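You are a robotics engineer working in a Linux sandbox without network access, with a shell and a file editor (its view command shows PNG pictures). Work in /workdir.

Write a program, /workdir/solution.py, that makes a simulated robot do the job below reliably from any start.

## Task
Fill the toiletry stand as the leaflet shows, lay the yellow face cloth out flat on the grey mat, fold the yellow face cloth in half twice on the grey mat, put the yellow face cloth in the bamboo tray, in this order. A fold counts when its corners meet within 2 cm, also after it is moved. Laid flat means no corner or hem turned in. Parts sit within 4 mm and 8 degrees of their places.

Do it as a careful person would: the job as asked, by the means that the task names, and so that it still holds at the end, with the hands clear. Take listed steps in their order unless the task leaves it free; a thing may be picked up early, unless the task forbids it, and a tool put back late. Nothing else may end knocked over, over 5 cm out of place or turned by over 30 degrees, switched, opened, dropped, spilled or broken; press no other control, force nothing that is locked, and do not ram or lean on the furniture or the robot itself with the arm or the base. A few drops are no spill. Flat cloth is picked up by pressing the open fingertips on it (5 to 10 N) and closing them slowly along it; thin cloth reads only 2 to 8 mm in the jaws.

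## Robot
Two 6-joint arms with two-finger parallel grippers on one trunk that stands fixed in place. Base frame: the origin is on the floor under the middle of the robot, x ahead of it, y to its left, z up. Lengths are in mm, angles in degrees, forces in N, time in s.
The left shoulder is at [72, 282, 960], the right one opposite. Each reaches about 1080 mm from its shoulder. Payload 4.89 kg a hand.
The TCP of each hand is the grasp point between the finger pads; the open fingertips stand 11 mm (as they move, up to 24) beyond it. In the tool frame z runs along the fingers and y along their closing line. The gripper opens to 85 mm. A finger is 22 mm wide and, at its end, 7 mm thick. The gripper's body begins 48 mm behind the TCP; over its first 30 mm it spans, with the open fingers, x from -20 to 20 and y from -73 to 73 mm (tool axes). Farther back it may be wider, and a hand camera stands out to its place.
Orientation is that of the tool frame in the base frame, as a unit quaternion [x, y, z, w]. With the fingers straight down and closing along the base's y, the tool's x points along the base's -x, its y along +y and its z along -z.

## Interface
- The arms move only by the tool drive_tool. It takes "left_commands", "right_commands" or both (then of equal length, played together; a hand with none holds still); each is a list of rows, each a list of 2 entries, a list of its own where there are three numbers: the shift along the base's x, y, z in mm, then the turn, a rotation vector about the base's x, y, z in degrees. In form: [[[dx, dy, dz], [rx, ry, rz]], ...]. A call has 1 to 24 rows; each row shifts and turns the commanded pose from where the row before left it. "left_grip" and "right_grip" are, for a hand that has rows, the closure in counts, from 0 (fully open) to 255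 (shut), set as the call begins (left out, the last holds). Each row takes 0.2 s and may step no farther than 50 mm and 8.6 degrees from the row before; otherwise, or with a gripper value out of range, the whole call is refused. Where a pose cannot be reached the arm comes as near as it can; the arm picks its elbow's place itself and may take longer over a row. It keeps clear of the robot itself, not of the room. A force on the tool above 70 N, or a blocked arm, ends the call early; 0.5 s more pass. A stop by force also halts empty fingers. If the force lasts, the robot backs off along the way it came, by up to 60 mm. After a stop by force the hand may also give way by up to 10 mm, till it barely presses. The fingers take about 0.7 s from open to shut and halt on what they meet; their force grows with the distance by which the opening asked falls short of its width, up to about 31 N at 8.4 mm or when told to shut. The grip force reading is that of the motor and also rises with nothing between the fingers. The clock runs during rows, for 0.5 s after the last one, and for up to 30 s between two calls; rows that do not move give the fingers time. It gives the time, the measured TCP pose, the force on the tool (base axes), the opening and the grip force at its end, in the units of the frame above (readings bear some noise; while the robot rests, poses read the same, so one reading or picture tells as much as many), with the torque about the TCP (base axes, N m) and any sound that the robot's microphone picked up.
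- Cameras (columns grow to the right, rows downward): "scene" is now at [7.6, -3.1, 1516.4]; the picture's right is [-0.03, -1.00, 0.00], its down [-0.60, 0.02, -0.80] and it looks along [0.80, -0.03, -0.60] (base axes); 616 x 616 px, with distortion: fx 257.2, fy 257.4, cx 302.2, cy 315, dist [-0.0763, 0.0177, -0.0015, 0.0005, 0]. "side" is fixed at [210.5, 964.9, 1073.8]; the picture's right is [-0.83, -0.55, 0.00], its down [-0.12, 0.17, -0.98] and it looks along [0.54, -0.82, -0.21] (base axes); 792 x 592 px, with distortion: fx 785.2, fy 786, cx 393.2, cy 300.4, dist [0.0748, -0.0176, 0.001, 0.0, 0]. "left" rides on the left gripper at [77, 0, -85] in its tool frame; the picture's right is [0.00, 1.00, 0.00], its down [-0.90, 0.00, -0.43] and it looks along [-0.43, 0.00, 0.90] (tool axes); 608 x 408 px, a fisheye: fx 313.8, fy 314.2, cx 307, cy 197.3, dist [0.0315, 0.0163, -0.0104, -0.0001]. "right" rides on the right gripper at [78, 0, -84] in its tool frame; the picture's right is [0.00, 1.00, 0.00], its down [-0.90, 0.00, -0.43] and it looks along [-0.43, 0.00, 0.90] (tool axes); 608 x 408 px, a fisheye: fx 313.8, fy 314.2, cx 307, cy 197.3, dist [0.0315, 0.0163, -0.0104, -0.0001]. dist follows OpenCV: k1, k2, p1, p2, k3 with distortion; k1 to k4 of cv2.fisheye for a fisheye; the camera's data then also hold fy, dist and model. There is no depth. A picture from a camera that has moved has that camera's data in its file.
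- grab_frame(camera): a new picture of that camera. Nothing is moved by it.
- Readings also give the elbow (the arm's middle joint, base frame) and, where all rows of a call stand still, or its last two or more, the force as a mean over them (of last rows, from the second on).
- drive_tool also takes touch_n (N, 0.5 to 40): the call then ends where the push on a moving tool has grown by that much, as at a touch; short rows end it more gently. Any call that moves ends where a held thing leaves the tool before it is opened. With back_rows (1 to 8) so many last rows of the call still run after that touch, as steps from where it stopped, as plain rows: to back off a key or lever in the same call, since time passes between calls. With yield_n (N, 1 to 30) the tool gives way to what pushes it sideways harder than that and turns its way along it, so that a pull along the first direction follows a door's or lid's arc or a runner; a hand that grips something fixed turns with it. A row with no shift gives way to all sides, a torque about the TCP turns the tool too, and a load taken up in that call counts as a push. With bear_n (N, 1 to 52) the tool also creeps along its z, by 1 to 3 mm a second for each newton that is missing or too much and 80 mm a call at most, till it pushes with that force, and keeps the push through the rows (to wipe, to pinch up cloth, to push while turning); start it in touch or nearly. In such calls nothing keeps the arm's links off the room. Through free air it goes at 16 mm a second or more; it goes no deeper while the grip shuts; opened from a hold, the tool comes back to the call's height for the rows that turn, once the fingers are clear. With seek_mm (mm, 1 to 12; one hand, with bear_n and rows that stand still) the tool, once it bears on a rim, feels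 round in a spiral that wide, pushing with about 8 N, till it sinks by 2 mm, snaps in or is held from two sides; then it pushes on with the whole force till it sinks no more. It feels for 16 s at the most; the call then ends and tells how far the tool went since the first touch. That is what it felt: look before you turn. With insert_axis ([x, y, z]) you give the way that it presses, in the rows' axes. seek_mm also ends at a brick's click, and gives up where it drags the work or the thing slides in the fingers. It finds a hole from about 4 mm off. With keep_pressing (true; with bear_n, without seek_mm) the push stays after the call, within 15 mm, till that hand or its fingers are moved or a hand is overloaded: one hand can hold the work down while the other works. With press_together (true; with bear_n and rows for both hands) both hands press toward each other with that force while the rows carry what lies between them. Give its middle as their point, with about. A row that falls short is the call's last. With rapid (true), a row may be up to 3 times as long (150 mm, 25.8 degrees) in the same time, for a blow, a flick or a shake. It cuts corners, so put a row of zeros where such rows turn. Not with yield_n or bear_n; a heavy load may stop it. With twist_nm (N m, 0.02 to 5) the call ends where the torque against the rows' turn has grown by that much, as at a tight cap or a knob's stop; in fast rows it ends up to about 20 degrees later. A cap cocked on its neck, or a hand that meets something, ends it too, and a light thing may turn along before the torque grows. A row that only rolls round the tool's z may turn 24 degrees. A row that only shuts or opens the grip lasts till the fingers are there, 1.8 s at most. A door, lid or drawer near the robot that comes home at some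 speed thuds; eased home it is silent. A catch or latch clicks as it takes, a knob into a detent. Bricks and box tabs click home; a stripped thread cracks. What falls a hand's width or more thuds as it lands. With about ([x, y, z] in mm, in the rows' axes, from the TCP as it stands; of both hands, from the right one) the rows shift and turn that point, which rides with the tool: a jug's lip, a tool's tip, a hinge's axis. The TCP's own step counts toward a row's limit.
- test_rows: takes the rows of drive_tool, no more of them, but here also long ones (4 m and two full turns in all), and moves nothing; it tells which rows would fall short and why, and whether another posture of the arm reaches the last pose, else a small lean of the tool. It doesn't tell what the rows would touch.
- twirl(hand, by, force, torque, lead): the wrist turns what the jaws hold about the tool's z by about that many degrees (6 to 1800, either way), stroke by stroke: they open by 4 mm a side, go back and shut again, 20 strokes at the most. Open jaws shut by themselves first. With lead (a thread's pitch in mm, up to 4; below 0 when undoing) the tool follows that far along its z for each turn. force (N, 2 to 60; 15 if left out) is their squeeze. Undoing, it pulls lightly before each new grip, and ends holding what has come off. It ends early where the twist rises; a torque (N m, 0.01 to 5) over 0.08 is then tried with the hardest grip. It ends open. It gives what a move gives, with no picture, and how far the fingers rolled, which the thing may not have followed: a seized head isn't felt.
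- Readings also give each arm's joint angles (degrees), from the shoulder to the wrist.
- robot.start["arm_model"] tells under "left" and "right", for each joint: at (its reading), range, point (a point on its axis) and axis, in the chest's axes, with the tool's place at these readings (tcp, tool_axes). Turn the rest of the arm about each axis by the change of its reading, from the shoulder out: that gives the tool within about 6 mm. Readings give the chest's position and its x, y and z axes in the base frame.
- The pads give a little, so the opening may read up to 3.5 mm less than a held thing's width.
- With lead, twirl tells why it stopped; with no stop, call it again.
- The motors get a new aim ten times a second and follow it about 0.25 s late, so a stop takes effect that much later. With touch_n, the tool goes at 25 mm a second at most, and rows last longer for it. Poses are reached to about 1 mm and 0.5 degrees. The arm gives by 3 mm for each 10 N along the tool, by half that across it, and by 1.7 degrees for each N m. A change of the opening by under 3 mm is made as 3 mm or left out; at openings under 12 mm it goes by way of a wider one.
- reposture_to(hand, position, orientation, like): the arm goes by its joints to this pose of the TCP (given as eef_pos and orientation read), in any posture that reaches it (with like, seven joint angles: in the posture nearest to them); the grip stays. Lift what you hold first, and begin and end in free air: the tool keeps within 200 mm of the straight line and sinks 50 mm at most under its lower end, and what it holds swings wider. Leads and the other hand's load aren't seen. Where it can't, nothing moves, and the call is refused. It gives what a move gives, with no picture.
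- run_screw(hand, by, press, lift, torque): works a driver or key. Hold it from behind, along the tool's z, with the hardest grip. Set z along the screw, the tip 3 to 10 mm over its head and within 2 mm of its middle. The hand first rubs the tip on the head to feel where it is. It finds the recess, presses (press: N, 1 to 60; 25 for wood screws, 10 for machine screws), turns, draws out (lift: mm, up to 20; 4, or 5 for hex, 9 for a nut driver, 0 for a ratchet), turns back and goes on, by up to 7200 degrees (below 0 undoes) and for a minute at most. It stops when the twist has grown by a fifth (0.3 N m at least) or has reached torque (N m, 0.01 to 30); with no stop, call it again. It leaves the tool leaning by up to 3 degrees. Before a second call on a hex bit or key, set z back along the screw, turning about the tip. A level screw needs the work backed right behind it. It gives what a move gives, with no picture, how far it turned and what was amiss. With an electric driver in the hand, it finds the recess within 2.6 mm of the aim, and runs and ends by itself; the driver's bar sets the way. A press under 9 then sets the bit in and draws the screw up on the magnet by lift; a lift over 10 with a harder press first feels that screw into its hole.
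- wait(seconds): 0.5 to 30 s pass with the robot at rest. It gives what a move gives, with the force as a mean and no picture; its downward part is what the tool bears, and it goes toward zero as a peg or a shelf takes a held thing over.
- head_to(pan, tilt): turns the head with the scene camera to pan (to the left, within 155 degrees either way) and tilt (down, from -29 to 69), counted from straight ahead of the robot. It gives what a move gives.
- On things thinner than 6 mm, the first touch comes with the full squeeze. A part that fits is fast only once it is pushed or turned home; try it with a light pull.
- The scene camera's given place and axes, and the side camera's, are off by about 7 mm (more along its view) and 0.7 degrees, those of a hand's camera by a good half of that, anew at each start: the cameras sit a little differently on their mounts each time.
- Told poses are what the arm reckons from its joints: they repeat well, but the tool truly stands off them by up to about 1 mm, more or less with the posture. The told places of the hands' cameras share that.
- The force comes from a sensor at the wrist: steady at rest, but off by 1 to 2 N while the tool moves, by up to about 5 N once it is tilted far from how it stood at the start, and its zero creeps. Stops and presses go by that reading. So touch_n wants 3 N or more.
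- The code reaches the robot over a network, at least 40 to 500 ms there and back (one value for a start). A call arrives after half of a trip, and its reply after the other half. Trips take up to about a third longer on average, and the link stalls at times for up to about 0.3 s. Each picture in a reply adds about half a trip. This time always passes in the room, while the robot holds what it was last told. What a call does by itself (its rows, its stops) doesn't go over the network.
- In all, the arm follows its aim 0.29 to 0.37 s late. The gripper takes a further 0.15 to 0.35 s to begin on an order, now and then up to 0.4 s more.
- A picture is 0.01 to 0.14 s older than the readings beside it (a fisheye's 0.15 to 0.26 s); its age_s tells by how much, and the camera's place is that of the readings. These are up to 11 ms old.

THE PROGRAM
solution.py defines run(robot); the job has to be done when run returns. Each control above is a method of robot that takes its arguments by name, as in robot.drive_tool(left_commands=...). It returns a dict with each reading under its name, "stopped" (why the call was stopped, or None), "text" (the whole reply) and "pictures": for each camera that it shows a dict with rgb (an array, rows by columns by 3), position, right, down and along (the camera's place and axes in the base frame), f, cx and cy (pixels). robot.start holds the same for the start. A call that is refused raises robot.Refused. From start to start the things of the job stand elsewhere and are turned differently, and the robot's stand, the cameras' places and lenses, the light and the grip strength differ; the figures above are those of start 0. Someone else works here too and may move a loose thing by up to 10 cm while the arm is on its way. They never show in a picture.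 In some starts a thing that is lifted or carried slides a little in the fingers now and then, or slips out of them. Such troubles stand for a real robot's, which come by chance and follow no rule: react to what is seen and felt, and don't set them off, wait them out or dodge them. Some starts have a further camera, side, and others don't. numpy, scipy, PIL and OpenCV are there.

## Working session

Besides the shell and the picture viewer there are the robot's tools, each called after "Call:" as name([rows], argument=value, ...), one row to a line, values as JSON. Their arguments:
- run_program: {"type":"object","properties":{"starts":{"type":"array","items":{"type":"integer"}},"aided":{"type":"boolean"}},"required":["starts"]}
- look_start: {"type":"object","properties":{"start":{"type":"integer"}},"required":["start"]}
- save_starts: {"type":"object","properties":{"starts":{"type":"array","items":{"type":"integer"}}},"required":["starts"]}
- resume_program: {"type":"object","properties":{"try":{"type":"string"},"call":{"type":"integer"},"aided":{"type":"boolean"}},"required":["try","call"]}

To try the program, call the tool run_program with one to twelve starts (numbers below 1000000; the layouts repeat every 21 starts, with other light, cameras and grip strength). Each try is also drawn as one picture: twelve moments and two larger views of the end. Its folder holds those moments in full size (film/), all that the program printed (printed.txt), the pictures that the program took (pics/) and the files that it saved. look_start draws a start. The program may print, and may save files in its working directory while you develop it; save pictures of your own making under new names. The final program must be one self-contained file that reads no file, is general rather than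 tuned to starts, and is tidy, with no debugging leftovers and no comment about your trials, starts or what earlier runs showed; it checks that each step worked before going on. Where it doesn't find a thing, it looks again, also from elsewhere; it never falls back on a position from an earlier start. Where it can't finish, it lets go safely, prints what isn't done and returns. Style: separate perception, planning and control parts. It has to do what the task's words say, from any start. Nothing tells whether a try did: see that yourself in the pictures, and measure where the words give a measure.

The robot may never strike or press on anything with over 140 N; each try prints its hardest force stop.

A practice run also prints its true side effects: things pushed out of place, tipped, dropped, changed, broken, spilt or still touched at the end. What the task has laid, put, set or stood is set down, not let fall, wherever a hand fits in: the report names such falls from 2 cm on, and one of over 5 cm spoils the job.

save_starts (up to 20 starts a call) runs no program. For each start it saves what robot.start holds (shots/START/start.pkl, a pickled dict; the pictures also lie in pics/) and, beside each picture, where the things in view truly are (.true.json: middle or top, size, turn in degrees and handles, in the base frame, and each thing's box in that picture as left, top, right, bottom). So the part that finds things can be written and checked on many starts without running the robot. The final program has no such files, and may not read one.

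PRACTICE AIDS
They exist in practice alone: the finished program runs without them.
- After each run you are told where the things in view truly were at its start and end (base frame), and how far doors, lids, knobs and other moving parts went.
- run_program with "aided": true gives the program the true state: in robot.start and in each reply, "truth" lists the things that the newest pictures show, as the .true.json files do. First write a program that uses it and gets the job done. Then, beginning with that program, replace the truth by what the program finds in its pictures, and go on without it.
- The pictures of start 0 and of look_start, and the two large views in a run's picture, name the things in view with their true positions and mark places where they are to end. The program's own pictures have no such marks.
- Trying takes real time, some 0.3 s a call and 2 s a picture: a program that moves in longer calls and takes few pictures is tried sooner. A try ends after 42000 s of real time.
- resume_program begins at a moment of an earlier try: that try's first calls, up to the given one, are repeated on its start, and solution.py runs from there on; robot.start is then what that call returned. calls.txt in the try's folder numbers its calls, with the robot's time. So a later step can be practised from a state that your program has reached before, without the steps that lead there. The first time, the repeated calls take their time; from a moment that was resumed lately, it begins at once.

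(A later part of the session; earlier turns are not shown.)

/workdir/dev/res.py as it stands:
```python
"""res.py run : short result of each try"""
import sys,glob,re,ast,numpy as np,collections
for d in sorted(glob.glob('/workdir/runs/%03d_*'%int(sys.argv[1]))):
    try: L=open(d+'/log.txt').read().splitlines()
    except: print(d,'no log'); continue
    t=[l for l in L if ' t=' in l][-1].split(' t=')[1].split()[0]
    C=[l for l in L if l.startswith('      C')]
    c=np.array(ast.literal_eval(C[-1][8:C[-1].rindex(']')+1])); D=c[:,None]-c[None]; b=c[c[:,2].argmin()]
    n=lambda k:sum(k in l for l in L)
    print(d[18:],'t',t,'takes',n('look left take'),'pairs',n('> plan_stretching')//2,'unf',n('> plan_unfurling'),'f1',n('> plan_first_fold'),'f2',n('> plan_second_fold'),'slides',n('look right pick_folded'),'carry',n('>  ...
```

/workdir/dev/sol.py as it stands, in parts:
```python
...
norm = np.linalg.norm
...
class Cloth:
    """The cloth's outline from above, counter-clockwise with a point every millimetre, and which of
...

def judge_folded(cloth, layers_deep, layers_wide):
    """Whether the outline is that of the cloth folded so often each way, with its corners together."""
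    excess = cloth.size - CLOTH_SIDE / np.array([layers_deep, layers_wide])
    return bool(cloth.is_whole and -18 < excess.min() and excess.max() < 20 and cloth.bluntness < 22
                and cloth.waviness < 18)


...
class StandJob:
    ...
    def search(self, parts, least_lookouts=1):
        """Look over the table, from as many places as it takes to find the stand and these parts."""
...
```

Call:
run_program(starts=[21,22,23,25,35,36,38,41], aided=true)

```text
start 21: the program ran to its end; ended at 696 s after 313 calls; force stops 0; side effects: none; picture: runs/048_start21/film.png
truly, at the start (base frame, mm): toiletry stand middle [830.0, 246.0, 751.0], turned -95.0 degrees; footed soap dish middle [700.0, 412.0, 756.0], turned -83.0 degrees; shampoo bottle middle [920.0, 478.0, 782.0], turned 65.0 degrees; shower gel bottle middle [847.0, 354.0, 782.0], turned -103.0 degrees; lotion bottle middle [626.0, 459.0, 782.0], turned -79.0 degrees; tooth mug middle [962.0, 366.0, 777.0], turned 63.0 degrees; round guest soap middle [826.0, 516.0, 750.0], turned 36.0 degrees; yellow face cloth middle [991.0, -355.0, 758.0], its own corners [[1059.0, -271.0, 743.0], [1026.0, -414.0, 743.0], [986.0, -458.0, 743.0], [886.0, -264.0, 748.0]], 35% lying open; grey mat top [785.0, 0.0, 743.0], turned -90.0 degrees; bamboo tray top [736.0, -317.0, 746.0], turned -89.0 degrees; bamboo tray middle [736.0, -317.0, 753.0], turned -89.0 degrees
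truly, at the end (base frame, mm): toiletry stand middle [830.0, 246.0, 751.0], turned -95.0 degrees; footed soap dish middle [715.0, 258.0, 762.0], turned -95.0 degrees; shampoo bottle middle [782.0, 251.0, 788.0], turned 48.0 degrees; shower gel bottle middle [835.0, 246.0, 788.0], turned -111.0 degrees; lotion bottle middle [889.0, 241.0, 788.0], turned -95.0 degrees; tooth mug middle [950.0, 235.0, 783.0], turned 55.0 degrees; round guest soap middle [716.0, 257.0, 782.0], turned 15.0 degrees; yellow face cloth middle [694.0, -322.0, 758.0], its own corners [[614.0, -377.0, 763.0], [609.0, -362.0, 764.0], [618.0, -370.0, 749.0], [618.0, -382.0, 753.0]], 28% lying open; grey mat top [785.0, 0.0, 743.0], turned -90.0 degrees; bamboo tray top [687.0, -321.0, 746.0], turned -105.0 degrees; bamboo tray middle [687.0, -321.0, 753.0], turned -105.0 degrees

start 22: the program ran to its end; ended at 1775 s after 723 calls; force stops 0; side effects: none; picture: runs/048_start22/film.png
truly, at the start (base frame, mm): toiletry stand middle [757.0, 157.0, 751.0], turned -87.0 degrees; footed soap dish middle [707.0, 274.0, 756.0], turned 126.0 degrees; shampoo bottle middle [1044.0, 295.0, 782.0], turned 138.0 degrees; shower gel bottle middle [699.0, 401.0, 782.0], turned 0.0 degrees; lotion bottle middle [876.0, 294.0, 782.0], turned -134.0 degrees; tooth mug middle [790.0, 422.0, 777.0], turned -33.0 degrees; round guest soap middle [614.0, 294.0, 750.0], turned 41.0 degrees; yellow face cloth middle [980.0, -471.0, 758.0], its own corners [[1070.0, -406.0, 743.0], [1003.0, -538.0, 743.0], [949.0, -569.0, 743.0], [898.0, -352.0, 747.0]], 36% lying open; grey mat top [785.0, -100.0, 743.0], turned -90.0 degrees; bamboo tray top [731.0, -418.0, 746.0], turned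 -83.0 degrees; bamboo tray middle [731.0, -418.0, 753.0], turned -83.0 degrees
truly, at the end (base frame, mm): toiletry stand middle [757.0, 157.0, 751.0], turned -87.0 degrees; footed soap dish middle [642.0, 152.0, 762.0], turned 113.0 degrees; shampoo bottle middle [707.0, 156.0, 788.0], turned 123.0 degrees; shower gel bottle middle [762.0, 157.0, 788.0], turned -19.0 degrees; lotion bottle middle [817.0, 159.0, 788.0], turned -148.0 degrees; tooth mug middle [879.0, 162.0, 783.0], turned -51.0 degrees; round guest soap middle [642.0, 152.0, 782.0], turned 28.0 degrees; yellow face cloth middle [780.0, -105.0, 748.0], its own corners [[915.0, 42.0, 752.0], [632.0, 29.0, 753.0], [675.0, -219.0, 805.0], [929.0, -238.0, 746.0]], 98% lying open; grey mat top [785.0, -100.0, 743.0], turned -90.0 degrees; bamboo tray top [635.0, -313.0, 748.0], turned -125.0 degrees; bamboo tray middle [635.0, -313.0, 755.0], turned -125.0 degrees

start 23: the program ran to its end; ended at 352 s after 210 calls; force stops 0; side effects: none; picture: runs/048_start23/film.png
truly, at the start (base frame, mm): toiletry stand middle [785.0, 250.0, 751.0], turned -90.0 degrees; footed soap dish middle [639.0, 353.0, 756.0], turned -101.0 degrees; shampoo bottle middle [831.0, 325.0, 782.0], turned -151.0 degrees; shower gel bottle middle [943.0, 424.0, 782.0], turned 72.0 degrees; lotion bottle middle [854.0, 404.0, 782.0], turned -142.0 degrees; tooth mug middle [939.0, 341.0, 777.0], turned 2.0 degrees; round guest soap middle [683.0, 554.0, 750.0], turned 155.0 degrees; yellow face cloth middle [991.0, -328.0, 760.0], its own corners [[1052.0, -236.0, 743.0], [1046.0, -376.0, 743.0], [1014.0, -432.0, 743.0], [871.0, -253.0, 748.0]], 36% lying open; grey mat top [785.0, 0.0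, 743.0], turned -90.0 degrees; bamboo tray top [709.0, -328.0, 746.0], turned -90.0 degrees; bamboo tray middle [709.0, -328.0, 753.0], turned -90.0 degrees
truly, at the end (base frame, mm): toiletry stand middle [783.0, 250.0, 751.0], turned -90.0 degrees; footed soap dish middle [639.0, 353.0, 756.0], turned -101.0 degrees; shampoo bottle middle [831.0, 325.0, 782.0], turned -151.0 degrees; shower gel bottle middle [943.0, 424.0, 782.0], turned 72.0 degrees; lotion bottle middle [859.0, 225.0, 776.0], turned -153.0 degrees; tooth mug middle [905.0, 251.0, 783.0], turned 42.0 degrees; round guest soap middle [683.0, 554.0, 750.0], turned 155.0 degrees; yellow face cloth middle [991.0, -328.0, 760.0], its own corners [[1052.0, -236.0, 743.0], [1046.0, -376.0, 743.0], [1014.0, -432.0, 743.0], [871.0, -253.0, 748.0]], 36% lying open; grey mat top [785.0, 0.0, 743.0], turned -90.0 degrees; bamboo tray top [709.0, -328.0, 746.0], turned -90.0 degrees; bamboo tray middle [709.0, -328.0, 753.0], turned -90.0 degrees

start 25: the program ran to its end; ended at 792 s after 310 calls; force stops 1, the hardest at 70 N; side effects: none; picture: runs/048_start25/film.png
truly, at the start (base frame, mm): toiletry stand middle [808.0, 251.0, 751.0], turned -95.0 degrees; footed soap dish middle [869.0, 351.0, 756.0], turned 171.0 degrees; shampoo bottle middle [688.0, 528.0, 782.0], turned 43.0 degrees; shower gel bottle middle [725.0, 375.0, 782.0], turned -121.0 degrees; lotion bottle middle [899.0, 435.0, 782.0], turned -98.0 degrees; tooth mug middle [822.0, 510.0, 777.0], turned -132.0 degrees; round guest soap middle [655.0, 433.0, 750.0], turned -22.0 degrees; yellow face cloth middle [1021.0, -300.0, 757.0], its own corners [[1083.0, -207.0, 743.0], [1063.0,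 -355.0, 743.0], [1021.0, -406.0, 743.0], [907.0, -212.0, 748.0]], 37% lying open; grey mat top [785.0, 0.0, 743.0], turned -90.0 degrees; bamboo tray top [720.0, -321.0, 746.0], turned -81.0 degrees; bamboo tray middle [720.0, -321.0, 753.0], turned -81.0 degrees
truly, at the end (base frame, mm): toiletry stand middle [808.0, 251.0, 751.0], turned -95.0 degrees; footed soap dish middle [694.0, 262.0, 762.0], turned 162.0 degrees; shampoo bottle middle [759.0, 256.0, 788.0], turned 22.0 degrees; shower gel bottle middle [814.0, 251.0, 788.0], turned -130.0 degrees; lotion bottle middle [867.0, 245.0, 788.0], turned -118.0 degrees; tooth mug middle [929.0, 241.0, 783.0], turned -152.0 degrees; round guest soap middle [694.0, 262.0, 782.0], turned -36.0 degrees; yellow face cloth middle [756.0, -281.0, 760.0], its own corners [[658.0, -262.0, 763.0], [660.0, -261.0, 757.0], [667.0, -255.0, 751.0], [674.0, -251.0, 777.0]], 27% lying open; grey mat top [785.0, 0.0, 743.0], turned -90.0 degrees; bamboo tray top [756.0, -281.0, 748.0], turned -62.0 degrees

start 35: the program ran to its end; ended at 554 s after 274 calls; force stops 0; side effects: none; picture: runs/048_start35/film.png
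truly, at the start (base frame, mm): toiletry stand middle [777.0, 168.0, 751.0], turned -86.0 degrees; footed soap dish middle [842.0, 299.0, 756.0], turned 88.0 degrees; shampoo bottle middle [748.0, 343.0, 782.0], turned -15.0 degrees; shower gel bottle middle [808.0, 414.0, 782.0], turned -46.0 degrees; lotion bottle middle [739.0, 440.0, 782.0], turned 87.0 degrees; tooth mug middle [679.0, 335.0, 777.0], turned 31.0 degrees; round guest soap middle [912.0, 290.0, 750.0], turned 84.0 degrees; yellow face cloth middle [1024.0, -377.0, 760.0], its own corners [[1073.0, -284.0, 743.0], [1077.0, -424.0, 743.0], [1047.0, -480.0, 743.0], [904.0, -307.0, 748.0]], 35% lying open; grey mat top [785.0, -100.0, 743.0], turned -90.0 degrees; bamboo tray top [713.0, -459.0, 746.0], turned -83.0 degrees; bamboo tray middle [713.0, -459.0, 753.0], turned -83.0 degrees
truly, at the end (base frame, mm): toiletry stand middle [777.0, 168.0, 751.0], turned -86.0 degrees; footed soap dish middle [662.0, 161.0, 762.0], turned 74.0 degrees; shampoo bottle middle [728.0, 165.0, 788.0], turned -30.0 degrees; shower gel bottle middle [781.0, 168.0, 788.0], turned -64.0 degrees; lotion bottle middle [835.0, 171.0, 788.0], turned 67.0 degrees; tooth mug middle [898.0, 175.0, 783.0], turned 22.0 degrees; round guest soap middle [662.0, 160.0, 782.0], turned 69.0 degrees; yellow face cloth middle [722.0, -459.0, 758.0], its own corners [[661.0, -524.0, 769.0], [663.0, -542.0, 759.0], [671.0, -541.0, 754.0], [671.0, -535.0, 749.0]], 27% lying open; grey mat top [785.0, -100.0, 743.0], turned -90.0 degrees; bamboo tray top [713.0, -459.0, 746.0], turned -83.0 degrees; bamboo tray middle [713.0, -459.0, 753.0], turned -83.0 degrees

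start 36: the program ran to its end; ended at 516 s after 256 calls; force stops 0; side effects: none; picture: runs/048_start36/film.png
truly, at the start (base frame, mm): toiletry stand middle [873.0, 244.0, 751.0], turned -90.0 degrees; footed soap dish middle [758.0, 502.0, 756.0], turned 142.0 degrees; shampoo bottle middle [910.0, 487.0, 782.0], turned 56.0 degrees; shower gel bottle middle [682.0, 381.0, 782.0], turned -19.0 degrees; lotion bottle middle [677.0, 554.0, 782.0], turned -95.0 degrees; tooth mug middle [906.0, 370.0, 777.0], turned 147.0 degrees; round guest soap middle [779.0, 353.0, 750.0], turned -93.0 degrees; yellow face cloth middle [1048.0, -373.0, 759.0], its own corners [[1128.0, -300.0, 743.0], [1085.0, -432.0, 743.0], [1044.0, -479.0, 743.0], [950.0, -271.0, 748.0]], 36% lying open; grey mat top [835.0, 0.0, 743.0], turned -90.0 degrees; bamboo tray top [767.0, -359.0, 746.0], turned -81.0 degrees; bamboo tray middle [767.0, -359.0, 753.0], turned -81.0 degrees
truly, at the end (base frame, mm): toiletry stand middle [873.0, 244.0, 751.0], turned -90.0 degrees; footed soap dish middle [758.0, 244.0, 762.0], turned 120.0 degrees; shampoo bottle middle [824.0, 244.0, 788.0], turned 37.0 degrees; shower gel bottle middle [878.0, 243.0, 788.0], turned -28.0 degrees; lotion bottle middle [932.0, 244.0, 788.0], turned -125.0 degrees; tooth mug middle [994.0, 242.0, 783.0], turned 139.0 degrees; round guest soap middle [758.0, 244.0, 782.0], turned -103.0 degrees; yellow face cloth middle [777.0, -362.0, 759.0], its own corners [[714.0, -438.0, 762.0], [716.0, -430.0, 769.0], [719.0, -439.0, 751.0], [725.0, -441.0, 755.0]], 27% lying open; grey mat top [835.0, 0.0, 743.0], turned -90.0 degrees; bamboo tray top [767.0, -359.0, 746.0], turned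 -81.0 degrees

start 38: the program ran to its end; ended at 260 s after 139 calls; force stops 0; side effects: none; picture: runs/048_start38/film.png
truly, at the start (base frame, mm): toiletry stand middle [812.0, 346.0, 751.0], turned -86.0 degrees; footed soap dish middle [760.0, 461.0, 756.0], turned -29.0 degrees; shampoo bottle middle [964.0, 542.0, 782.0], turned 26.0 degrees; shower gel bottle middle [642.0, 513.0, 782.0], turned 42.0 degrees; lotion bottle middle [874.0, 561.0, 782.0], turned -125.0 degrees; tooth mug middle [944.0, 460.0, 777.0], turned 31.0 degrees; round guest soap middle [700.0, 588.0, 750.0], turned 26.0 degrees; yellow face cloth middle [995.0, -181.0, 759.0], its own corners [[1064.0, -95.0, 743.0], [1036.0, -237.0, 743.0], [998.0, -285.0, 743.0], [892.0, -87.0, 748.0]], 35% lying open; grey mat top [785.0, 100.0, 743.0], turned -90.0 degrees; bamboo tray top [729.0, -253.0, 746.0], turned -89.0 degrees; bamboo tray middle [729.0, -253.0, 753.0], turned -89.0 degrees
truly, at the end (base frame, mm): toiletry stand middle [812.0, 346.0, 751.0], turned -86.0 degrees; footed soap dish middle [760.0, 461.0, 756.0], turned -29.0 degrees; shampoo bottle middle [985.0, 507.0, 755.0], turned 89.0 degrees; shower gel bottle middle [817.0, 345.0, 788.0], turned 27.0 degrees; lotion bottle middle [870.0, 349.0, 788.0], turned -140.0 degrees; tooth mug middle [933.0, 353.0, 783.0], turned 9.0 degrees; round guest soap middle [700.0, 588.0, 750.0], turned 26.0 degrees; yellow face cloth middle [995.0, -181.0, 759.0], its own corners [[1064.0, -95.0, 743.0], [1036.0, -237.0, 743.0], [998.0, -285.0, 743.0], [892.0, -87.0, 748.0]], 35% lying open; grey mat top [785.0, 100.0, 743.0], turned -90.0 degrees; bamboo tray top [729.0, -253.0, 746.0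], turned -89.0 degrees

start 41: the program ran to its end; ended at 840 s after 494 calls; force stops 0; side effects: none; picture: runs/048_start41/film.png
truly, at the start (base frame, mm): toiletry stand middle [804.0, 148.0, 751.0], turned -90.0 degrees; footed soap dish middle [974.0, 314.0, 756.0], turned -1.0 degrees; shampoo bottle middle [791.0, 328.0, 782.0], turned 156.0 degrees; shower gel bottle middle [907.0, 258.0, 782.0], turned -115.0 degrees; lotion bottle middle [847.0, 447.0, 782.0], turned -177.0 degrees; tooth mug middle [657.0, 257.0, 777.0], turned -37.0 degrees; round guest soap middle [671.0, 398.0, 750.0], turned 36.0 degrees; yellow face cloth middle [1030.0, -380.0, 758.0], its own corners [[1092.0, -291.0, 743.0], [1073.0, -434.0, 743.0], [1035.0, -485.0, 743.0], [912.0, -299.0, 748.0]], 34% lying open; grey mat top [785.0, -100.0, 743.0], turned -90.0 degrees; bamboo tray top [716.0, -412.0, 746.0], turned -97.0 degrees; bamboo tray middle [716.0, -412.0, 753.0], turned -97.0 degrees
truly, at the end (base frame, mm): toiletry stand middle [804.0, 148.0, 751.0], turned -90.0 degrees; footed soap dish middle [688.0, 148.0, 762.0], turned -17.0 degrees; shampoo bottle middle [754.0, 149.0, 788.0], turned 143.0 degrees; shower gel bottle middle [808.0, 148.0, 788.0], turned -125.0 degrees; lotion bottle middle [862.0, 147.0, 788.0], turned 162.0 degrees; tooth mug middle [924.0, 148.0, 783.0], turned -39.0 degrees; round guest soap middle [689.0, 148.0, 782.0], turned 15.0 degrees; yellow face cloth middle [732.0, -155.0, 754.0], its own corners [[686.0, -126.0, 746.0], [844.0, 3.0, 746.0], [716.0, -170.0, 749.0], [670.0, -328.0, 783.0]], 59% lying open; grey mat top [785.0, -100.0, 743.0], turned -90.0 degrees; bamboo tray top [716.0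, -412.0, 746.0], turned -97.0 degrees; bamboo tray middle [716.0, -412.0, 753.0], turned -97.0 degrees
```

```bash
cd /workdir/dev; python3 res.py 48; for s in 21 22 23 25 35 36 38 41; do echo "== $s"; grep -E -B1 '^      T (bamboo|toil)|SOUND|left the|force on the tool (was|rose|exc)|blocked' ../runs/048_start$s/log.txt | grep -v '^--' | cut -c1-210 | head -14; done
```

```text
start21 t 696 takes 7 pairs 2 unf 3 f1 1 f2 1 slides 1 carry 1 xy 22 3d 25 [[0, -12, 4], [-4, -7, 14], [-9, 8, 15]] ['Done: the stand is filled, and the folded cloth lies in the tray.']
start22 t 1775 takes 6 pairs 30 unf 3 f1 0 f2 0 slides 0 carry 0 xy 399 3d 399 [[-14, 280, 6], [-297, 267, 7], [-254, 19, 59]] ['Stopped: the cloth does not stay flat or folded. Not done: lay the cloth flat, fold it twice and put it in the']
start23 t 352 takes 6 pairs 0 unf 0 f1 0 f2 0 slides 0 carry 0 xy 229 3d 229 [[-6, -140, 0], [-38, -196, 0], [-181, -17, 5]] ['Stopped: the lotion bottle does not get into the stand. Not done: fill the toiletry stand; lay the cloth flat,']
start25 t 792 takes 6 pairs 2 unf 4 f1 1 f2 1 slides 1 carry 1 xy 19 3d 27 [[-7, -6, 6], [-9, -7, 12], [7, 4, 26]] ['Done: the stand is filled, and the folded cloth lies in the tray.']
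start35 t 554 takes 6 pairs 3 unf 1 f1 1 f2 1 slides 1 carry 1 xy 20 3d 25 [[0, -6, 5], [-8, -7, 10], [-10, 11, 20]] ['Done: the stand is filled, and the folded cloth lies in the tray.']
start36 t 516 takes 7 pairs 2 unf 1 f1 1 f2 1 slides 1 carry 1 xy 14 3d 20 [[6, -2, 4], [-5, 1, 11], [-3, 9, 18]] ['Done: the stand is filled, and the folded cloth lies in the tray.']
start38 t 260 takes 4 pairs 0 unf 0 f1 0 f2 0 slides 0 carry 0 xy 225 3d 225 [[-28, -142, 0], [-66, -190, 0], [-172, 8, 5]] ['Stopped: the shampoo bottle does not get into the stand. Not done: fill the toiletry stand; lay the cloth flat']
start41 t 840 takes 6 pairs 0 unf 1 f1 0 f2 0 slides 0 carry 0 xy 374 3d 376 [[158, 129, 0], [30, -44, 3], [-16, -202, 37]] ['Stopped: the cloth does not stay flat or folded. Not done: lay the cloth flat, fold it twice and put it in the']
== 21
      C [[696, -23, 747], [851, 94, 757], [766, -63, 746], [667, -228, 759]] 0.48 776
      T bamboo tray [754.0, -308.0, 753.0] tilt 0
      C [[696, -23, 746], [851, 94, 757], [766, -63, 746], [669, -231, 759]] 0.47 776
      T bamboo tray [760.0, -304.0, 753.0] tilt 0
      C [[696, -23, 746], [851, 94, 757], [766, -63, 746], [669, -232, 770]] 0.48 776
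      T bamboo tray [760.0, -304.0, 760.0] tilt 3
      C [[738, 80, 869], [870, 85, 764], [712, 53, 936], [753, 130, 1136]] 0.17 1142
      T bamboo tray [788.0, 23.0, 1110.0] tilt 18
      C [[697, 12, 746], [897, 84, 766], [708, -30, 746], [664, -209, 810]] 0.54 810
      T bamboo tray [692.0, -321.0, 797.0] tilt 6
      C [[697, 12, 746], [897, 83, 766], [708, -30, 746], [687, -229, 785]] 0.56 785
      T bamboo tray [688.0, -314.0, 753.0] tilt 0
      C [[695, 12, 746], [897, 83, 766], [708, -30, 746], [698, -239, 786]] 0.56 786
      T bamboo tray [688.0, -317.0, 753.0] tilt 0
== 22
      C [[687, -132, 746], [842, 5, 758], [761, -173, 746], [677, -322, 774]] 0.51 777
      T bamboo tray [681.0, -434.0, 753.0] tilt 0
      C [[687, -132, 746], [842, 1, 758], [761, -175, 746], [679, -321, 774]] 0.5 777
      T bamboo tray [671.0, -432.0, 753.0] tilt 0
      C [[687, -132, 746], [842, 1, 758], [761, -175, 746], [678, -322, 784]] 0.5 784
      T bamboo tray [670.0, -432.0, 761.0] tilt 1
      C [[729, -23, 887], [799, 18, 746], [807, 47, 889], [761, 25, 1153]] 0.15 1153
      T bamboo tray [789.0, -82.0, 1126.0] tilt 9
      C [[711, -130, 746], [728, 33, 762], [867, -154, 748], [673, -313, 824]] 0.65 824
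      T bamboo tray [698.0, -422.0, 801.0] tilt 1
      C [[861, -274, 830], [849, 3, 849], [904, -31, 1085], [874, -262, 1112]] 0.23 1112
      T bamboo tray [971.0, -319.0, 1092.0] tilt 1
      C [[817, -271, 746], [799, 13, 746], [666, 16, 764], [643, -217, 799]] 0.69 799
      T bamboo tray [740.0, -274.0, 773.0] tilt 5
== 23
== 25
      C [[691, -25, 746], [851, 95, 756], [759, -76, 746], [671, -225, 762]] 0.47 778
      T bamboo tray [718.0, -317.0, 753.0] tilt 0
      C [[691, -25, 746], [851, 95, 756], [759, -76, 746], [673, -230, 762]] 0.47 777
      T bamboo tray [738.0, -309.0, 753.0] tilt 0
      C [[691, -25, 746], [851, 95, 756], [759, -76, 746], [674, -229, 774]] 0.47 777
      T bamboo tray [739.0, -308.0, 759.0] tilt 3
[197] lead t=456 R[ 684.1 -218.5  819.9] y-15 l[0 0] F[0 0 0] w13.7 g0
      T bamboo tray [707.0, -168.0, 771.0] tilt 11
      C [[659, -226, 743], [760, -4, 748], [748, -199, 746], [579, -98, 744]] 0.38 779
      T bamboo tray [702.0, -165.0, 776.0] tilt 8
[208] pinch t=484 R[618.7 -95.7 784.7] y27 l[ 0 -1] F[ 0 -2  7] w16.0 g2 bear_n=7.0
      T bamboo tray [695.0, -158.0, 776.0] tilt 9
[209] pinch t=485 R[617.8 -94.  785.3] y28 l[0 0] F[-2  3  8] w6.0 g31
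      T bamboo tray [693.0, -162.0, 774.0] tilt 8
== 35
== 36
== 38
   > find_in_hand Body(shampoo bottle, [964.5 541.7 854.5], [-0. -0.  1.], 0.00)
[98] move_and_watch t=189 L[893.5 472.8 900.1] y3 l[4 0] F[ 0  0 -1] w0.0 g22 STOP row 5 (left hand): the held thing left the tool
== 41
```

```bash
cd /workdir/dev; cat > lg.sh <<'E'
#!/bin/bash
# lg.sh run start from to : compact log
grep -vE '^      C' ../runs/0$1_start$2/log.txt | sed -n "/^\[$3\]/,/^\[$4\]/p" | sed 's/(right hand)//;s/(left hand)//;s/ l\[ *-\?0 *-\?0\]//g;s/\.[0-9]\+//g;s/  */ /g' | cut -c1-${5:-170}
E
chmod +x lg.sh; grep -n 'find_tray' ../runs/048_start21/log.txt | head -2; grep -h 'judge_unmoved' ../runs/048*/log.txt | sort | uniq -c; grep -m1 -B22 'plan_unfurling' ../runs/048_start21/log.txt | grep -m1 '^\['; ./lg.sh 48 21 158 205 | grep -v 'bear_n\|give_up\|release'
```

```text
296:   > find_tray Rect([ 737.7 -318.3], 0.81, [195. 195.], 766.39)
560:   > find_tray Rect([ 688.1 -321.8], -14.87, [195. 195.], 766.39)
      8    > judge_unmoved False
    112    > judge_unmoved True
[163] locate_cloth t=312 L[ 585.8  429.2 1043.3] y-0 l[0 0] F[0 0 0] w85.0 g0 R[ 904.3 -362.  1076.2] y0 l[2 0] F[0 1 0] w85.0 g0
[158] run t=300 L[ 499 480 1100] y-0 F[ 0 0 -1] w59 g0
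[159] locate_tray t=304 L[ 585 430 1043] y-0 F[-1 0 0] w85 g0 R[ 725 -329 1103] y0 F[0 0 1] w85 g0
[160] look right locate_tray
 > find_tray Rect([ 737 -318], 0, [195. 195.], 766)
[161] locate_cloth t=308 L[ 674. 9 1118] y0 l[6 0] F[-1 1 0] w85 g0 R[ 585 -430 1043] y-0 F[1 0 1] w85 g0
[162] look left locate_cloth
 > find_cloth Cloth([151 122] b11 w35 whole=False [[1044, -342], [875, -264], [924, -412], [1040, -430]])
[163] locate_cloth t=312 L[ 585 429 1043] y-0 F[0 0 0] w85 g0 R[ 904 -362. 1076] y0 l[2 0] F[0 1 0] w85 g0
[164] look right locate_cloth
 > find_cloth Cloth([ 98 154] b8 w79 whole=True [[1001, -284], [880, -264], [942, -420], [1016, -424]])
 > judge_flat False
 > plan_corner_pair None
 > plan_first_tip (Tip([ 888 -267] a89 f0), Pinch({right:Pose([ 897 -288 777] y-12 l[ 0. -0.])}, 42, (16), (0, 0, 0)))
[165] pinch t=316 R[ 897 -288 822] y-12 F[1 0 1] w42 g0
[166] look right pinch
 > judge_unmoved True
[167] pinch t=319 R[ 897 -288 777] y-11 F[0 0 2] w42 g0 touch_n=7
[173] pinch t=334 R[ 898. -288 767] y-11 F[0 1 7] w5 g9
[174] pinch t=336 R[ 897 -288 778] y-12 F[1 0 0] w4 g26
 > plan_unfurling ((Pose([ 891 -268 1006] y-5 l[0. 0.]), Pose([ 857 -167 1166. ] y28 l[10. 3.]), Pose([ 769 115 1149] y120 l[15. 11.])), (Pose([ 751 32 1020] y120 l[0. 0.
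[175] unfurl t=338 L[ 559 419 1100] y-0 F[0 0 0] w85 g0
[176] lead t=344 R[ 787 54 1153. ] y101 l[14 10] F[0 0 0] w4 g26
[177] lead t=346 R[ 768 115 1149] y121 l[16 11] F[ 0 -1 0] w4 g26
[178] lead t=351 R[ 685 -218 820] y121 F[1 1 1] w4 g26
[179] unfurl t=355 L[ 675. 9 1118] y0 l[6 0] F[0 1 0] w85 g0
[180] look left unfurl
 > find_cloth Cloth([101 283] b4 w48 whole=True [[811, 82], [728, 61], [647, -142], [698, -248]])
 > plan_second_tip Pinch({left:Pose([688. 31. 777] y46 l[0. 0.])}, 42, (16), (0, 0, 0))
[181] pinch t=359 L[688 31. 822] y46 F[0 0 0] w42 g0
[182] look left pinch
 > judge_unmoved False
[185] locate_cloth t=370 L[ 675 9 1118] y0 l[6 0] F[0 0 0] w85 g0 R[ 586 -431. 1042] y0 F[1 1 1] w85 g0
[186] look left locate_cloth
 > find_cloth Cloth([ 95 278] b5 w47 whole=True [[813, 83], [727, 61], [646, -134], [671, -233]])
 > judge_flat False
 > plan_corner_pair None
 > plan_first_tip (Tip([674 45] a119 f1), Pinch({right:Pose([688 31 777] y45 l[0. 0.])}, 42, (16), (0, 0, 0)))
[187] pinch t=375 R[ 657 -106 950] y31 F[ 0 -1 2] w41 g0
[188] look right pinch
 > judge_unmoved True
[189] pinch t=376 R[ 657 -105 949] y31 F[1 0 0] w41 g0 touch_n=7
[190] pinch t=377 R[ 657 -105 949] y31 F[1 0 0] w41 g0 touch_n=7
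[193] locate_cloth t=386 L[ 675 10 1119] y-0 l[6 0] F[0 0 0] w85 g0 R[ 584 -430 1043] y0 F[0 1 1] w85 g0
[194] look left locate_cloth
 > find_cloth Cloth([ 93 278] b5 w47 whole=True [[812, 83], [727, 61], [646, -135], [670, -231]])
 > judge_flat False
 > plan_corner_pair None
 > plan_first_tip (Tip([628 -57] a145 f2), Pinch({right:Pose([648 -59 777] y86 l[0. 0.])}, 42, (16), (0, 0, 0)))
[195] pinch t=390 R[ 641 -102 927. ] y76 F[0 0 2] w42 g0
[196] look right pinch
 > judge_unmoved True
[197] pinch t=392 R[ 641 -102 927] y76 F[0 0 2] w42 g0 touch_n=7
[198] pinch t=393 R[ 641 -102 927] y76 F[0 0 1] w42 g0 touch_n=7
[201] locate_cloth t=402 L[ 675 10. 1118] y0 l[6 0] F[0 1 0] w85 g0 R[ 585 -430 1043] y0 F[0 1 1] w85 g0
[202] look left locate_cloth
 > find_cloth Cloth([ 93 278] b4 w48 whole=True [[812, 83], [727, 61], [646, -136], [670, -231]])
 > judge_flat False
 > plan_corner_pair None
 > plan_first_tip (Tip([ 706. -239] a123 f2), Pinch({right:Pose([ 693 -224 777] y39 l[0. 0.])}, 42, (16), (0, 0, 0)))
[203] pinch t=406 R[ 693 -223 822] y39 F[1 0 1] w42 g0
[204] look right pinch
 > judge_unmoved True
[205] pinch t=409 R[ 693 -223 777] y39 F[0 0 2] w42 g0 touch_n=7
```

```bash
cd /workdir/dev; cat > stages.py <<'E'
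"""stages.py run : true corner offsets and perceived sizes after each stage"""
import sys,glob,numpy as np,sol as S,spy,re
for r in sys.argv[1:]:
  for d in sorted(glob.glob('/workdir/runs/%03d_*'%int(r))):
    L=open(d+'/log.txt').read().splitlines(); out=[]; c=None; last=None
    for i,l in enumerate(L):
        if l.startswith('      C'): c=np.array(eval(l[8:l.rindex(']')+1]))
        if '> find_cloth Cloth([' in l: last=(re.sub(r'\s+',' ',l[l.index('(')+1:l.index(' whole')]),c)
        m=re.search(r'> (judge_folded|judge_flat) (\w+)',l)
        if m and last and (m[2]=='True' or m[1]=='judge_folded'):
            s,q=last; last=None
            if m[1]=='judge_flat': out.append(f'flat {s} z{(q[:,2]-746).tolist()}')
            elif np.ptp(q[:,:2],axis=0).max()>150:
                P=q[np.argsort(-q[:,1])]; o=[np.diff(p[np.argsort(p[:,2])],axis=0)[0].tolist() for p in (P[:2],P[2:])]; out.append(f'half {m[2][0]} {s} {o}')
            else:
                b=q[np.argsort(q[:,2])]; D=q[:,None]-q[None]; out.append(f'quar {m[2][0]} {s} {(b[1:]-b[0]).tolist()} xy{np.linalg.norm(D[...,:2],axis=2).max():.0f}')
    if out: print(d[14:]); print('\n'.join('  '+o.replace(', ',',') for o in out))
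E
python3 stages.py 48; grep -n -m3 'lotion' ../runs/048_start23/log.txt | cut -c1-100;  ./lg.sh 48 23 57 130 | grep -v 'plan_transfer\|look left' | head -90
```

```text
048_start21
  flat [289.5 286.7] b5.0 w5.4 z[9,14,0,6]
  half T [141.2 291.6] b6.5 w4.3 [[0,-13,2],[2,-6,5]]
  quar T [143.3 145.3] b5.9 w4.0 [[2,-6,5],[0,-5,14],[-3,0,19]] xy8
  quar T [149. 146.6] b10.5 w8.2 [[-3,-6,5],[-5,-3,16],[-4,9,17]] xy15
  quar T [155.2 141.3] b9.8 w7.6 [[0,-12,4],[-4,-7,14],[-9,8,15]] xy22
048_start25
  flat [278.8 282.2] b3.5 w6.7 z[0,8,0,0]
  half T [141.9 290.3] b4.2 w7.3 [[-4,-5,12],[-2,-8,13]]
  quar T [141.2 144.3] b5.9 w6.6 [[-3,-7,6],[-2,-11,12],[-1,3,24]] xy14
  quar T [147.8 148.4] b6.7 w7.5 [[-8,-3,5],[-11,-6,10],[-2,7,27]] xy16
  quar T [146.5 150.6] b7.6 w12.7 [[-7,-6,6],[-9,-7,12],[7,4,26]] xy19
048_start35
  flat [288.4 286.8] b2.6 w5.1 z[0,6,7,0]
  half T [137.2 289.6] b5.0 w6.1 [[-12,-18,5],[4,-1,6]]
  quar T [139.7 142.7] b4.3 w4.8 [[3,-1,5],[-8,-1,10],[5,7,20]] xy15
  quar T [145.4 144.8] b5.2 w3.6 [[0,-3,6],[-9,5,9],[1,15,21]] xy18
  quar T [147.8 145.9] b7.4 w6.9 [[0,-6,5],[-8,-7,10],[-10,11,20]] xy20
048_start36
  flat [288.9 284.5] b4.8 w6.0 z[7,0,11,9]
  half T [142.3 290.7] b7.4 w5.2 [[-9,-10,8],[4,-3,5]]
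  quar T [144. 142.8] b6.7 w4.7 [[4,-3,5],[-5,-1,14],[2,1,21]] xy9
  quar T [146. 143.] b4.9 w3.9 [[0,-4,5],[-7,4,11],[0,5,19]] xy11
  quar T [155. 141.] b7.4 w10.4 [[6,-2,4],[-5,1,11],[-3,9,18]] xy14
275:   > find_again Body(lotion bottle, [860.4 406.5 739.7], [0. 0. 1.], 0.00)
279:      T lotion bottle [855.0, 403.0, 892.0] tilt 0
281:   > find_in_hand Body(lotion bottle, [860.8 406.9 848.8], [ 0. -0.  1.], 0.00)
 > find_in_hand Body(mug, [907 252 781], [0. 0. 1.], 0)
[58] insert t=112 L[906 253 810] y-11 F[ 0 0 -1] w52 g29
 T tooth mug [907, 251, 806] tilt 0
[59] insert t=114 L[906 253 809] y-11 F[ 0 -1 -1] w52 g28
[60] insert t=116 L[906 253 803] y-11 F[-1 -1 0] w52 g29 touch_n=4 STOP row 5 : touch
 T tooth mug [907, 251, 799] tilt 0
[61] move_and_watch t=117 L[906 253 824] y-11 F[ 0 -1 -1] w52 g28
 T tooth mug [907, 252, 819] tilt 0
 > find_in_hand Body(mug, [906 253 781], [0. 0. 1.], 0)
[63] insert t=119 L[905. 252 811. ] y-11 F[ 0 0 -1] w52 g28
 T tooth mug [906, 251, 806] tilt 0
[64] insert t=120 L[904 251. 810] y-11 F[ 0 0 -1] w52 g28
[65] insert t=122 L[904 252. 802] y-11 F[ 0 0 -2] w52 g28 touch_n=4 STOP row 6 : touch
 T tooth mug [905, 250, 797] tilt 0
[66] move_and_watch t=124 L[904 251 825. ] y-11 F[ 0 0 -1] w52 g28
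 T tooth mug [905, 250, 820] tilt 0
 > find_in_hand Body(mug, [904 251 782], [0. 0. 1.], 0)
[68] insert t=126 L[906. 249 810] y-11 F[ 0 0 -1] w52 g28
 T tooth mug [907, 248, 806] tilt 0
[69] insert t=127 L[905 250 810] y-11 F[ 0 0 -1] w52 g29
[70] insert t=129 L[905 250 803] y-11 F[0 1 0] w52 g28 touch_n=4 STOP row 5 : touch
 T tooth mug [907, 249, 799] tilt 0
[71] move_and_watch t=130 L[906. 249 825. ] y-11 F[ 0 0 -1] w52 g28
 T tooth mug [907, 248, 820] tilt 0
 > find_in_hand Body(mug, [906 249 782], [0. 0. 1.], 0)
[73] insert t=132 L[908 253 810] y-11 F[ 0 -1 -1] w52 g28
 T tooth mug [909, 252, 805] tilt 0
[74] insert t=133 L[908 253 810] y-11 F[ 0 -1 -1] w52 g28
[75] insert t=135 L[908 253 804] y-11 F[0 0 1] w52 g28 touch_n=4 STOP row 5 : touch
 T tooth mug [909, 252, 800] tilt 0
[76] move_and_watch t=137 L[908 253 824] y-11 F[ 0 0 -1] w52 g28
 T tooth mug [909, 252, 819] tilt 0
 > find_in_hand Body(mug, [908 253 781], [0. 0. 1.], 0)
[78] insert t=138 L[904 253 810] y-11 F[0 0 0] w52 g28
 T tooth mug [905, 252, 805] tilt 0
[79] insert t=140 L[904 253 810] y-11 F[ 0 -1 0] w52 g27
[80] insert t=142 L[904 253. 803. ] y-11 F[ 0 0 -1] w52 g28 touch_n=4 STOP row 6 : touch
 T tooth mug [905, 251, 798] tilt 0
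[81] move_and_watch t=143 L[904 253 825. ] y-11 F[ 0 -1 -2] w52 g28
 T tooth mug [905, 252, 820] tilt 0
 > find_in_hand Body(mug, [904 253 782], [0. 0. 1.], 0)
[83] insert t=145 L[904 250 810] y-11 F[ 0 0 -1] w52 g28
 T tooth mug [905, 248, 805] tilt 0
[84] insert t=146 L[904 250 810] y-11 F[0 0 0] w52 g28
[85] insert t=148 L[903 250 804] y-11 F[0 0 1] w52 g28 touch_n=4 STOP row 5 : touch
 T tooth mug [904, 248, 799] tilt 0
[86] move_and_watch t=150 L[903 250. 824] y-11 F[ 0 -1 -1] w52 g28
 T tooth mug [904, 248, 819] tilt 0
 > find_in_hand Body(mug, [904. 249 781], [0. 0. 1.], 0)
[88] insert t=152 L[908 249 810] y-11 F[-1 -1 -1] w52 g28
 T tooth mug [909, 248, 805] tilt 0
[89] insert t=153 L[908. 250 810] y-11 F[ 0 -1 0] w52 g27
[90] insert t=155 L[907 250 804] y-11 F[0 0 1] w52 g28 touch_n=4 STOP row 5 : touch
 T tooth mug [909, 249, 800] tilt 0
[91] move_and_watch t=156 L[907 250. 823] y-11 F[ 0 -1 -2] w52 g28
 T tooth mug [908, 249, 819] tilt 0
 > find_in_hand Body(mug, [907 249 781], [0. 0. 1.], 0)
[93] insert t=158 L[910 251 810] y-11 F[ 0 0 -1] w52 g28
 T tooth mug [911, 250, 805] tilt 0
[94] insert t=159 L[909 252. 810] y-11 F[ 0 -1 -1] w52 g28
[95] insert t=161 L[910. 252. 804] y-11 F[0 0 1] w52 g28 touch_n=4 STOP row 5 : touch
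 T tooth mug [911, 250, 800] tilt 0
[96] move_and_watch t=163 L[909 251 824] y-11 F[ 0 -1 -1] w52 g27
 T tooth mug [910, 250, 819] tilt 0
 > find_in_hand Body(mug, [909 251 781], [0. 0. 1.], 0)
[98] insert t=165 L[908 254 810] y-11 F[0 0 0] w52 g28
 T tooth mug [909, 253, 805] tilt 0
[99] insert t=166 L[908 253 810] y-11 F[ 0 -1 0] w52 g28
[100] insert t=168 L[908 253 804] y-11 F[-1 -1 1] w52 g28 touch_n=4 STOP row 5 : touch
 T tooth mug [909, 252, 800] tilt 0
[101] move_and_watch t=169 L[908 254 824] y-11 F[ 0 -1 -1] w52 g28
 T tooth mug [909, 253, 819] tilt 0
 > find_in_hand Body(mug, [908 254 781], [0. 0. 1.], 0)
[103] insert t=171 L[906 255 810] y-11 F[0 0 0] w52 g28
 T tooth mug [907, 254, 806] tilt 0
[104] insert t=172 L[906 255 810] y-11 F[ 0 0 -1] w52 g27
[105] insert t=174 L[906 255 805. ] y-11 F[ 0 -1 1] w52 g28 touch_n=4 STOP row 5 : touch
 T tooth mug [907, 254, 800] tilt 0
[106] move_and_watch t=176 L[905 255 823] y-11 F[ 0 0 -2] w52 g28
 T tooth mug [906, 254, 819] tilt 0
 > find_in_hand Body(mug, [906. 255 781], [0. 0. 1.], 0)
[108] insert t=177 L[904 254 811. ] y-11 F[ 0 -1 0] w52 g27
 T tooth mug [904, 252, 806] tilt 0
[109] insert t=179 L[904. 254. 810] y-11 F[0 0 0] w52 g28
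[110] insert t=181 L[904 253 803] y-11 F[ 0 -1 -1] w52 g27 touch_n=4 STOP row 6 : touch
 T tooth mug [905, 252, 798] tilt 0
[111] move_and_watch t=182 L[903 253 825] y-11 F[ 0 -1 -1] w52 g27
 T tooth mug [904, 252, 820] tilt 0
 > find_in_hand Body(mug, [903 253 782], [0. 0. 1.], 0)
[113] insert t=184 L[902 252 809] y-11 F[ 0 0 -1] w52 g27
```

```bash
cd /workdir/dev; grep -vE '^      C' ../runs/048_start23/log.txt | sed -n '/^\[36\]/,/^\[57\]/p' | grep -E 'fit_stand|find_again|find_stand|^\[(4[3-9]|5[0-7])\]|T ' | cut -c1-150; echo; grep -E 'calibrate|find_mat' ../runs/048_start23/log.txt | cut -c1-330;  ./lg.sh 48 23 139 210 140 | grep -v 'plan_transfer\|look left\|search\|insert t\|let_go'|head -70
```

```text
   > find_again Body(mug, [939.1 342.7 739.7], [0. 0. 1.], 0.00)
      T tooth mug [939.0, 341.0, 823.0] tilt 0
[43] look left move_and_watch
[44] move_and_watch t=95 L[905.5 252.1 828.2] y-12 l[0 0] F[ 0  0 -1] w52.8 g29
      T tooth mug [906.0, 250.0, 823.0] tilt 0
[45] look left move_and_watch
   > fit_stand (Rect([784.9 251.2], 0.10, [318.  72.], 761.71), 0.97)
[46] move_and_watch t=98 L[905.6 251.5 824.3] y-11 l[0 0] F[ 0  0 -1] w52.8 g30
      T tooth mug [906.0, 250.0, 819.0] tilt 0
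[47] look left move_and_watch
   > fit_stand (Rect([784.9 251.5], 0.12, [318.  72.], 761.71), 0.99)
[48] insert t=99 L[905.7 251.3 811. ] y-11 l[0 0] F[ 0 -1 -1] w52.8 g28
      T tooth mug [906.0, 250.0, 806.0] tilt 0
[49] insert t=101 L[906.3 252.7 810.3] y-11 l[0 0] F[ 0 -1 -1] w52.8 g28
[50] insert t=102 L[906.7 252.2 802.7] y-11 l[0 0] F[ 0  0 -1] w52.8 g29 touch_n=4 STOP row 6 (left hand): touch
      T tooth mug [907.0, 251.0, 798.0] tilt 0
[51] move_and_watch t=104 L[906.7 252.4 824.2] y-11 l[0 0] F[-1  0 -2] w52.8 g29
      T tooth mug [907.0, 251.0, 819.0] tilt 0
[52] look left move_and_watch
[53] insert t=106 L[907.7 251.2 810.6] y-11 l[0 0] F[ 0  0 -1] w52.8 g29
      T tooth mug [908.0, 250.0, 806.0] tilt 0
[54] insert t=107 L[907.7 252.3 810.7] y-11 l[0 0] F[ 0  0 -1] w52.8 g29
[55] insert t=109 L[907.7 252.  804.3] y-11 l[0 0] F[-1  0  0] w52.8 g29 touch_n=4 STOP row 6 (left hand): touch
      T tooth mug [908.0, 250.0, 799.0] tilt 0
[56] move_and_watch t=110 L[907.7 252.2 824.4] y-11 l[0 0] F[ 0  0 -1] w52.4 g29
      T tooth mug [908.0, 251.0, 820.0] tilt 0
[57] look left move_and_watch

   > find_mat Rect([789.3   2. ], 0.00, [345. 354.], 743.00)
   > calibrate (Rect([785.2   1.3], 0.14, [349.  358.9], 742.71), {left:[ 1.3  1.8 -1.9  0.5  0.   0.3 -0.1  0.1], right:[-0.1  2.3 -2.6 -0.1  0.6  0.3  0.1 -0.1]}) (1.3s)
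 > fit_stand (Rect([782 251], 0, [318. 72.], 761), 1)
 > fit_stand (Rect([782 251], 0, [318. 72.], 761), 1)
 > fit_stand (Rect([783 251], 180, [318. 72.], 761), 0)
 > fit_stand (Rect([783 251], 180, [318. 72.], 761), 0)
 > find_stand Rect([782 251], 0, [318. 72.], 761)
[140] inspect t=229 L[940 343 897] y-50 F[ 0 -1 1] w85 g0
[142] take t=232 L[938 343 842] y-50 F[ 0 -1 1] w77 g0
 > find_again Body(mug, [939 342 739], [0. 0. 1.], 0)
[144] take t=236 L[939 341 782] y-50 F[ 0 -1 1] w77 g0 touch_n=8
[145] take t=239 L[939 342. 783] y-50 F[-1 0 3] w52 g30
[146] move_and_watch t=240 L[939 341 827] y-50 F[ 0 -1 -1] w51 g27
 T tooth mug [939, 341, 822] tilt 1
 > find_in_hand Body(mug, [939 342 784. ], [ 0. -0. 1.], 0)
[148] move_and_watch t=244 L[904 252 829] y-12 F[ 0 0 -1] w51 g28
 T tooth mug [904, 251, 824] tilt 1
 > find_in_hand Body(mug, [904 252 786. ], [-0. 0. 1.], 0)
 > fit_stand (Rect([783 251], 0, [318. 72.], 761), 0)
[150] move_and_watch t=246 L[904 252 825] y-11 F[ 0 -1 -1] w51 g28
 T tooth mug [904, 251, 819] tilt 1
 > find_in_hand Body(mug, [904 252 781], [-0. 0. 1.], 0)
 > fit_stand (Rect([783 251], 0, [318. 72.], 761), 0)
 T tooth mug [904, 251, 805] tilt 1
 T tooth mug [905, 251, 784] tilt 0
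 > fit_stand (Rect([783 252], 0, [318. 72.], 761), 1)
 > find_seated Body(mug, [905. 252 745], [0. 0. 1.], 16)
[158] inspect t=260 L[854. 404 900] y14 l[4 1] F[ 0 -1 0] w84 g0
[160] take t=263 L[853 405 846] y14 l[4 1] F[ 0 -1 0] w56 g0
 > find_again Body(lotion bottle, [860 406 739], [0. 0. 1.], 0)
[162] take t=267 L[860 405 785] y14 l[4 1] F[ 0 -1 0] w56 g0 touch_n=8
[163] take t=269 L[860 405 785] y14 l[4 1] F[ 0 -1 0] w29 g30
[164] move_and_watch t=272 L[860 406 894] y14 l[4 1] F[ 0 -1 -1] w29 g30
 T lotion bottle [855, 403, 892] tilt 0
 > find_in_hand Body(lotion bottle, [860 406 848], [ 0. -0. 1.], 0)
[166] move_and_watch t=275 L[842 252 894] y-27 l[ 4 -2] F[ 0 0 -1] w29 g30
 T lotion bottle [837, 254, 892] tilt 0
 > find_in_hand Body(lotion bottle, [842 252 835], [-0. 0. 1.], 0)
 > fit_stand (Rect([783 251], 0, [318. 72.], 761), 1)
[168] move_and_watch t=278 L[842 252 841] y-27 l[ 4 -2] F[-1 -1 0] w29 g30
 T lotion bottle [837, 254, 839] tilt 0
 > find_in_hand Body(lotion bottle, [843 252 782. ], [-0. 0. 1.], 0)
 > fit_stand (Rect([783 251], 0, [318. 72.], 761), 0)
 T lotion bottle [836, 253, 824] tilt 0
 T lotion bottle [837, 253, 805] tilt 0
 T lotion bottle [859, 225, 776] tilt 90
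 > fit_stand (Rect([783. 251], 0, [318. 72.], 761), 0)
 > find_seated None
 > fit_stand (Rect([782 251], 0, [318. 72.], 761), 0)
 > fit_stand (Rect([782 251], 0, [318. 72.], 761), 0)
 > find_seated None
 > fit_stand (Rect([782 251], 180, [318. 72.], 761), 0)
 > fit_stand (Rect([782 251], 180, [318. 72.], 761), 0)
 > find_seated None
 > find_stand Rect([782 251], 0, [318. 72.], 761)
[180] inspect t=298 L[852 235 900] y-13 l[ 4 -1] F[ 0 -1 0] w84 g0
 > fit_stand (Rect([782 251], 0, [318. 72.], 761), 0)
 > fit_stand (Rect([782 251], 0, [318. 72.], 761), 0)
 > find_seated None
 > fit_stand (Rect([783 251], 180, [318. 72.], 761), 0)
 > fit_stand (Rect([783 251], 180, [318. 72.], 761), 0)
 > find_seated None
 > find_stand Rect([782 251], 0, [318. 72.], 761)
[184] inspect t=306 L[837. 258 900] y-42 l[ 3 -3] F[-1 0 0] w84 g0
 > fit_stand (Rect([782 251], 0, [318. 72.], 761), 0)
 > fit_stand (Rect([782 251], 0, [318. 72.], 761), 0)
 > find_seated None
 > fit_stand (Rect([783 251], 180, [318. 72.], 761), 0)
 > fit_stand (Rect([783 251], 180, [318. 72.], 761), 0)
 > find_seated None
 > find_stand Rect([782 251], 0, [318. 72.], 761)
[188] inspect t=313 L[838 259 901] y-42 l[ 3 -3] F[-1 0 0] w84 g0
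```

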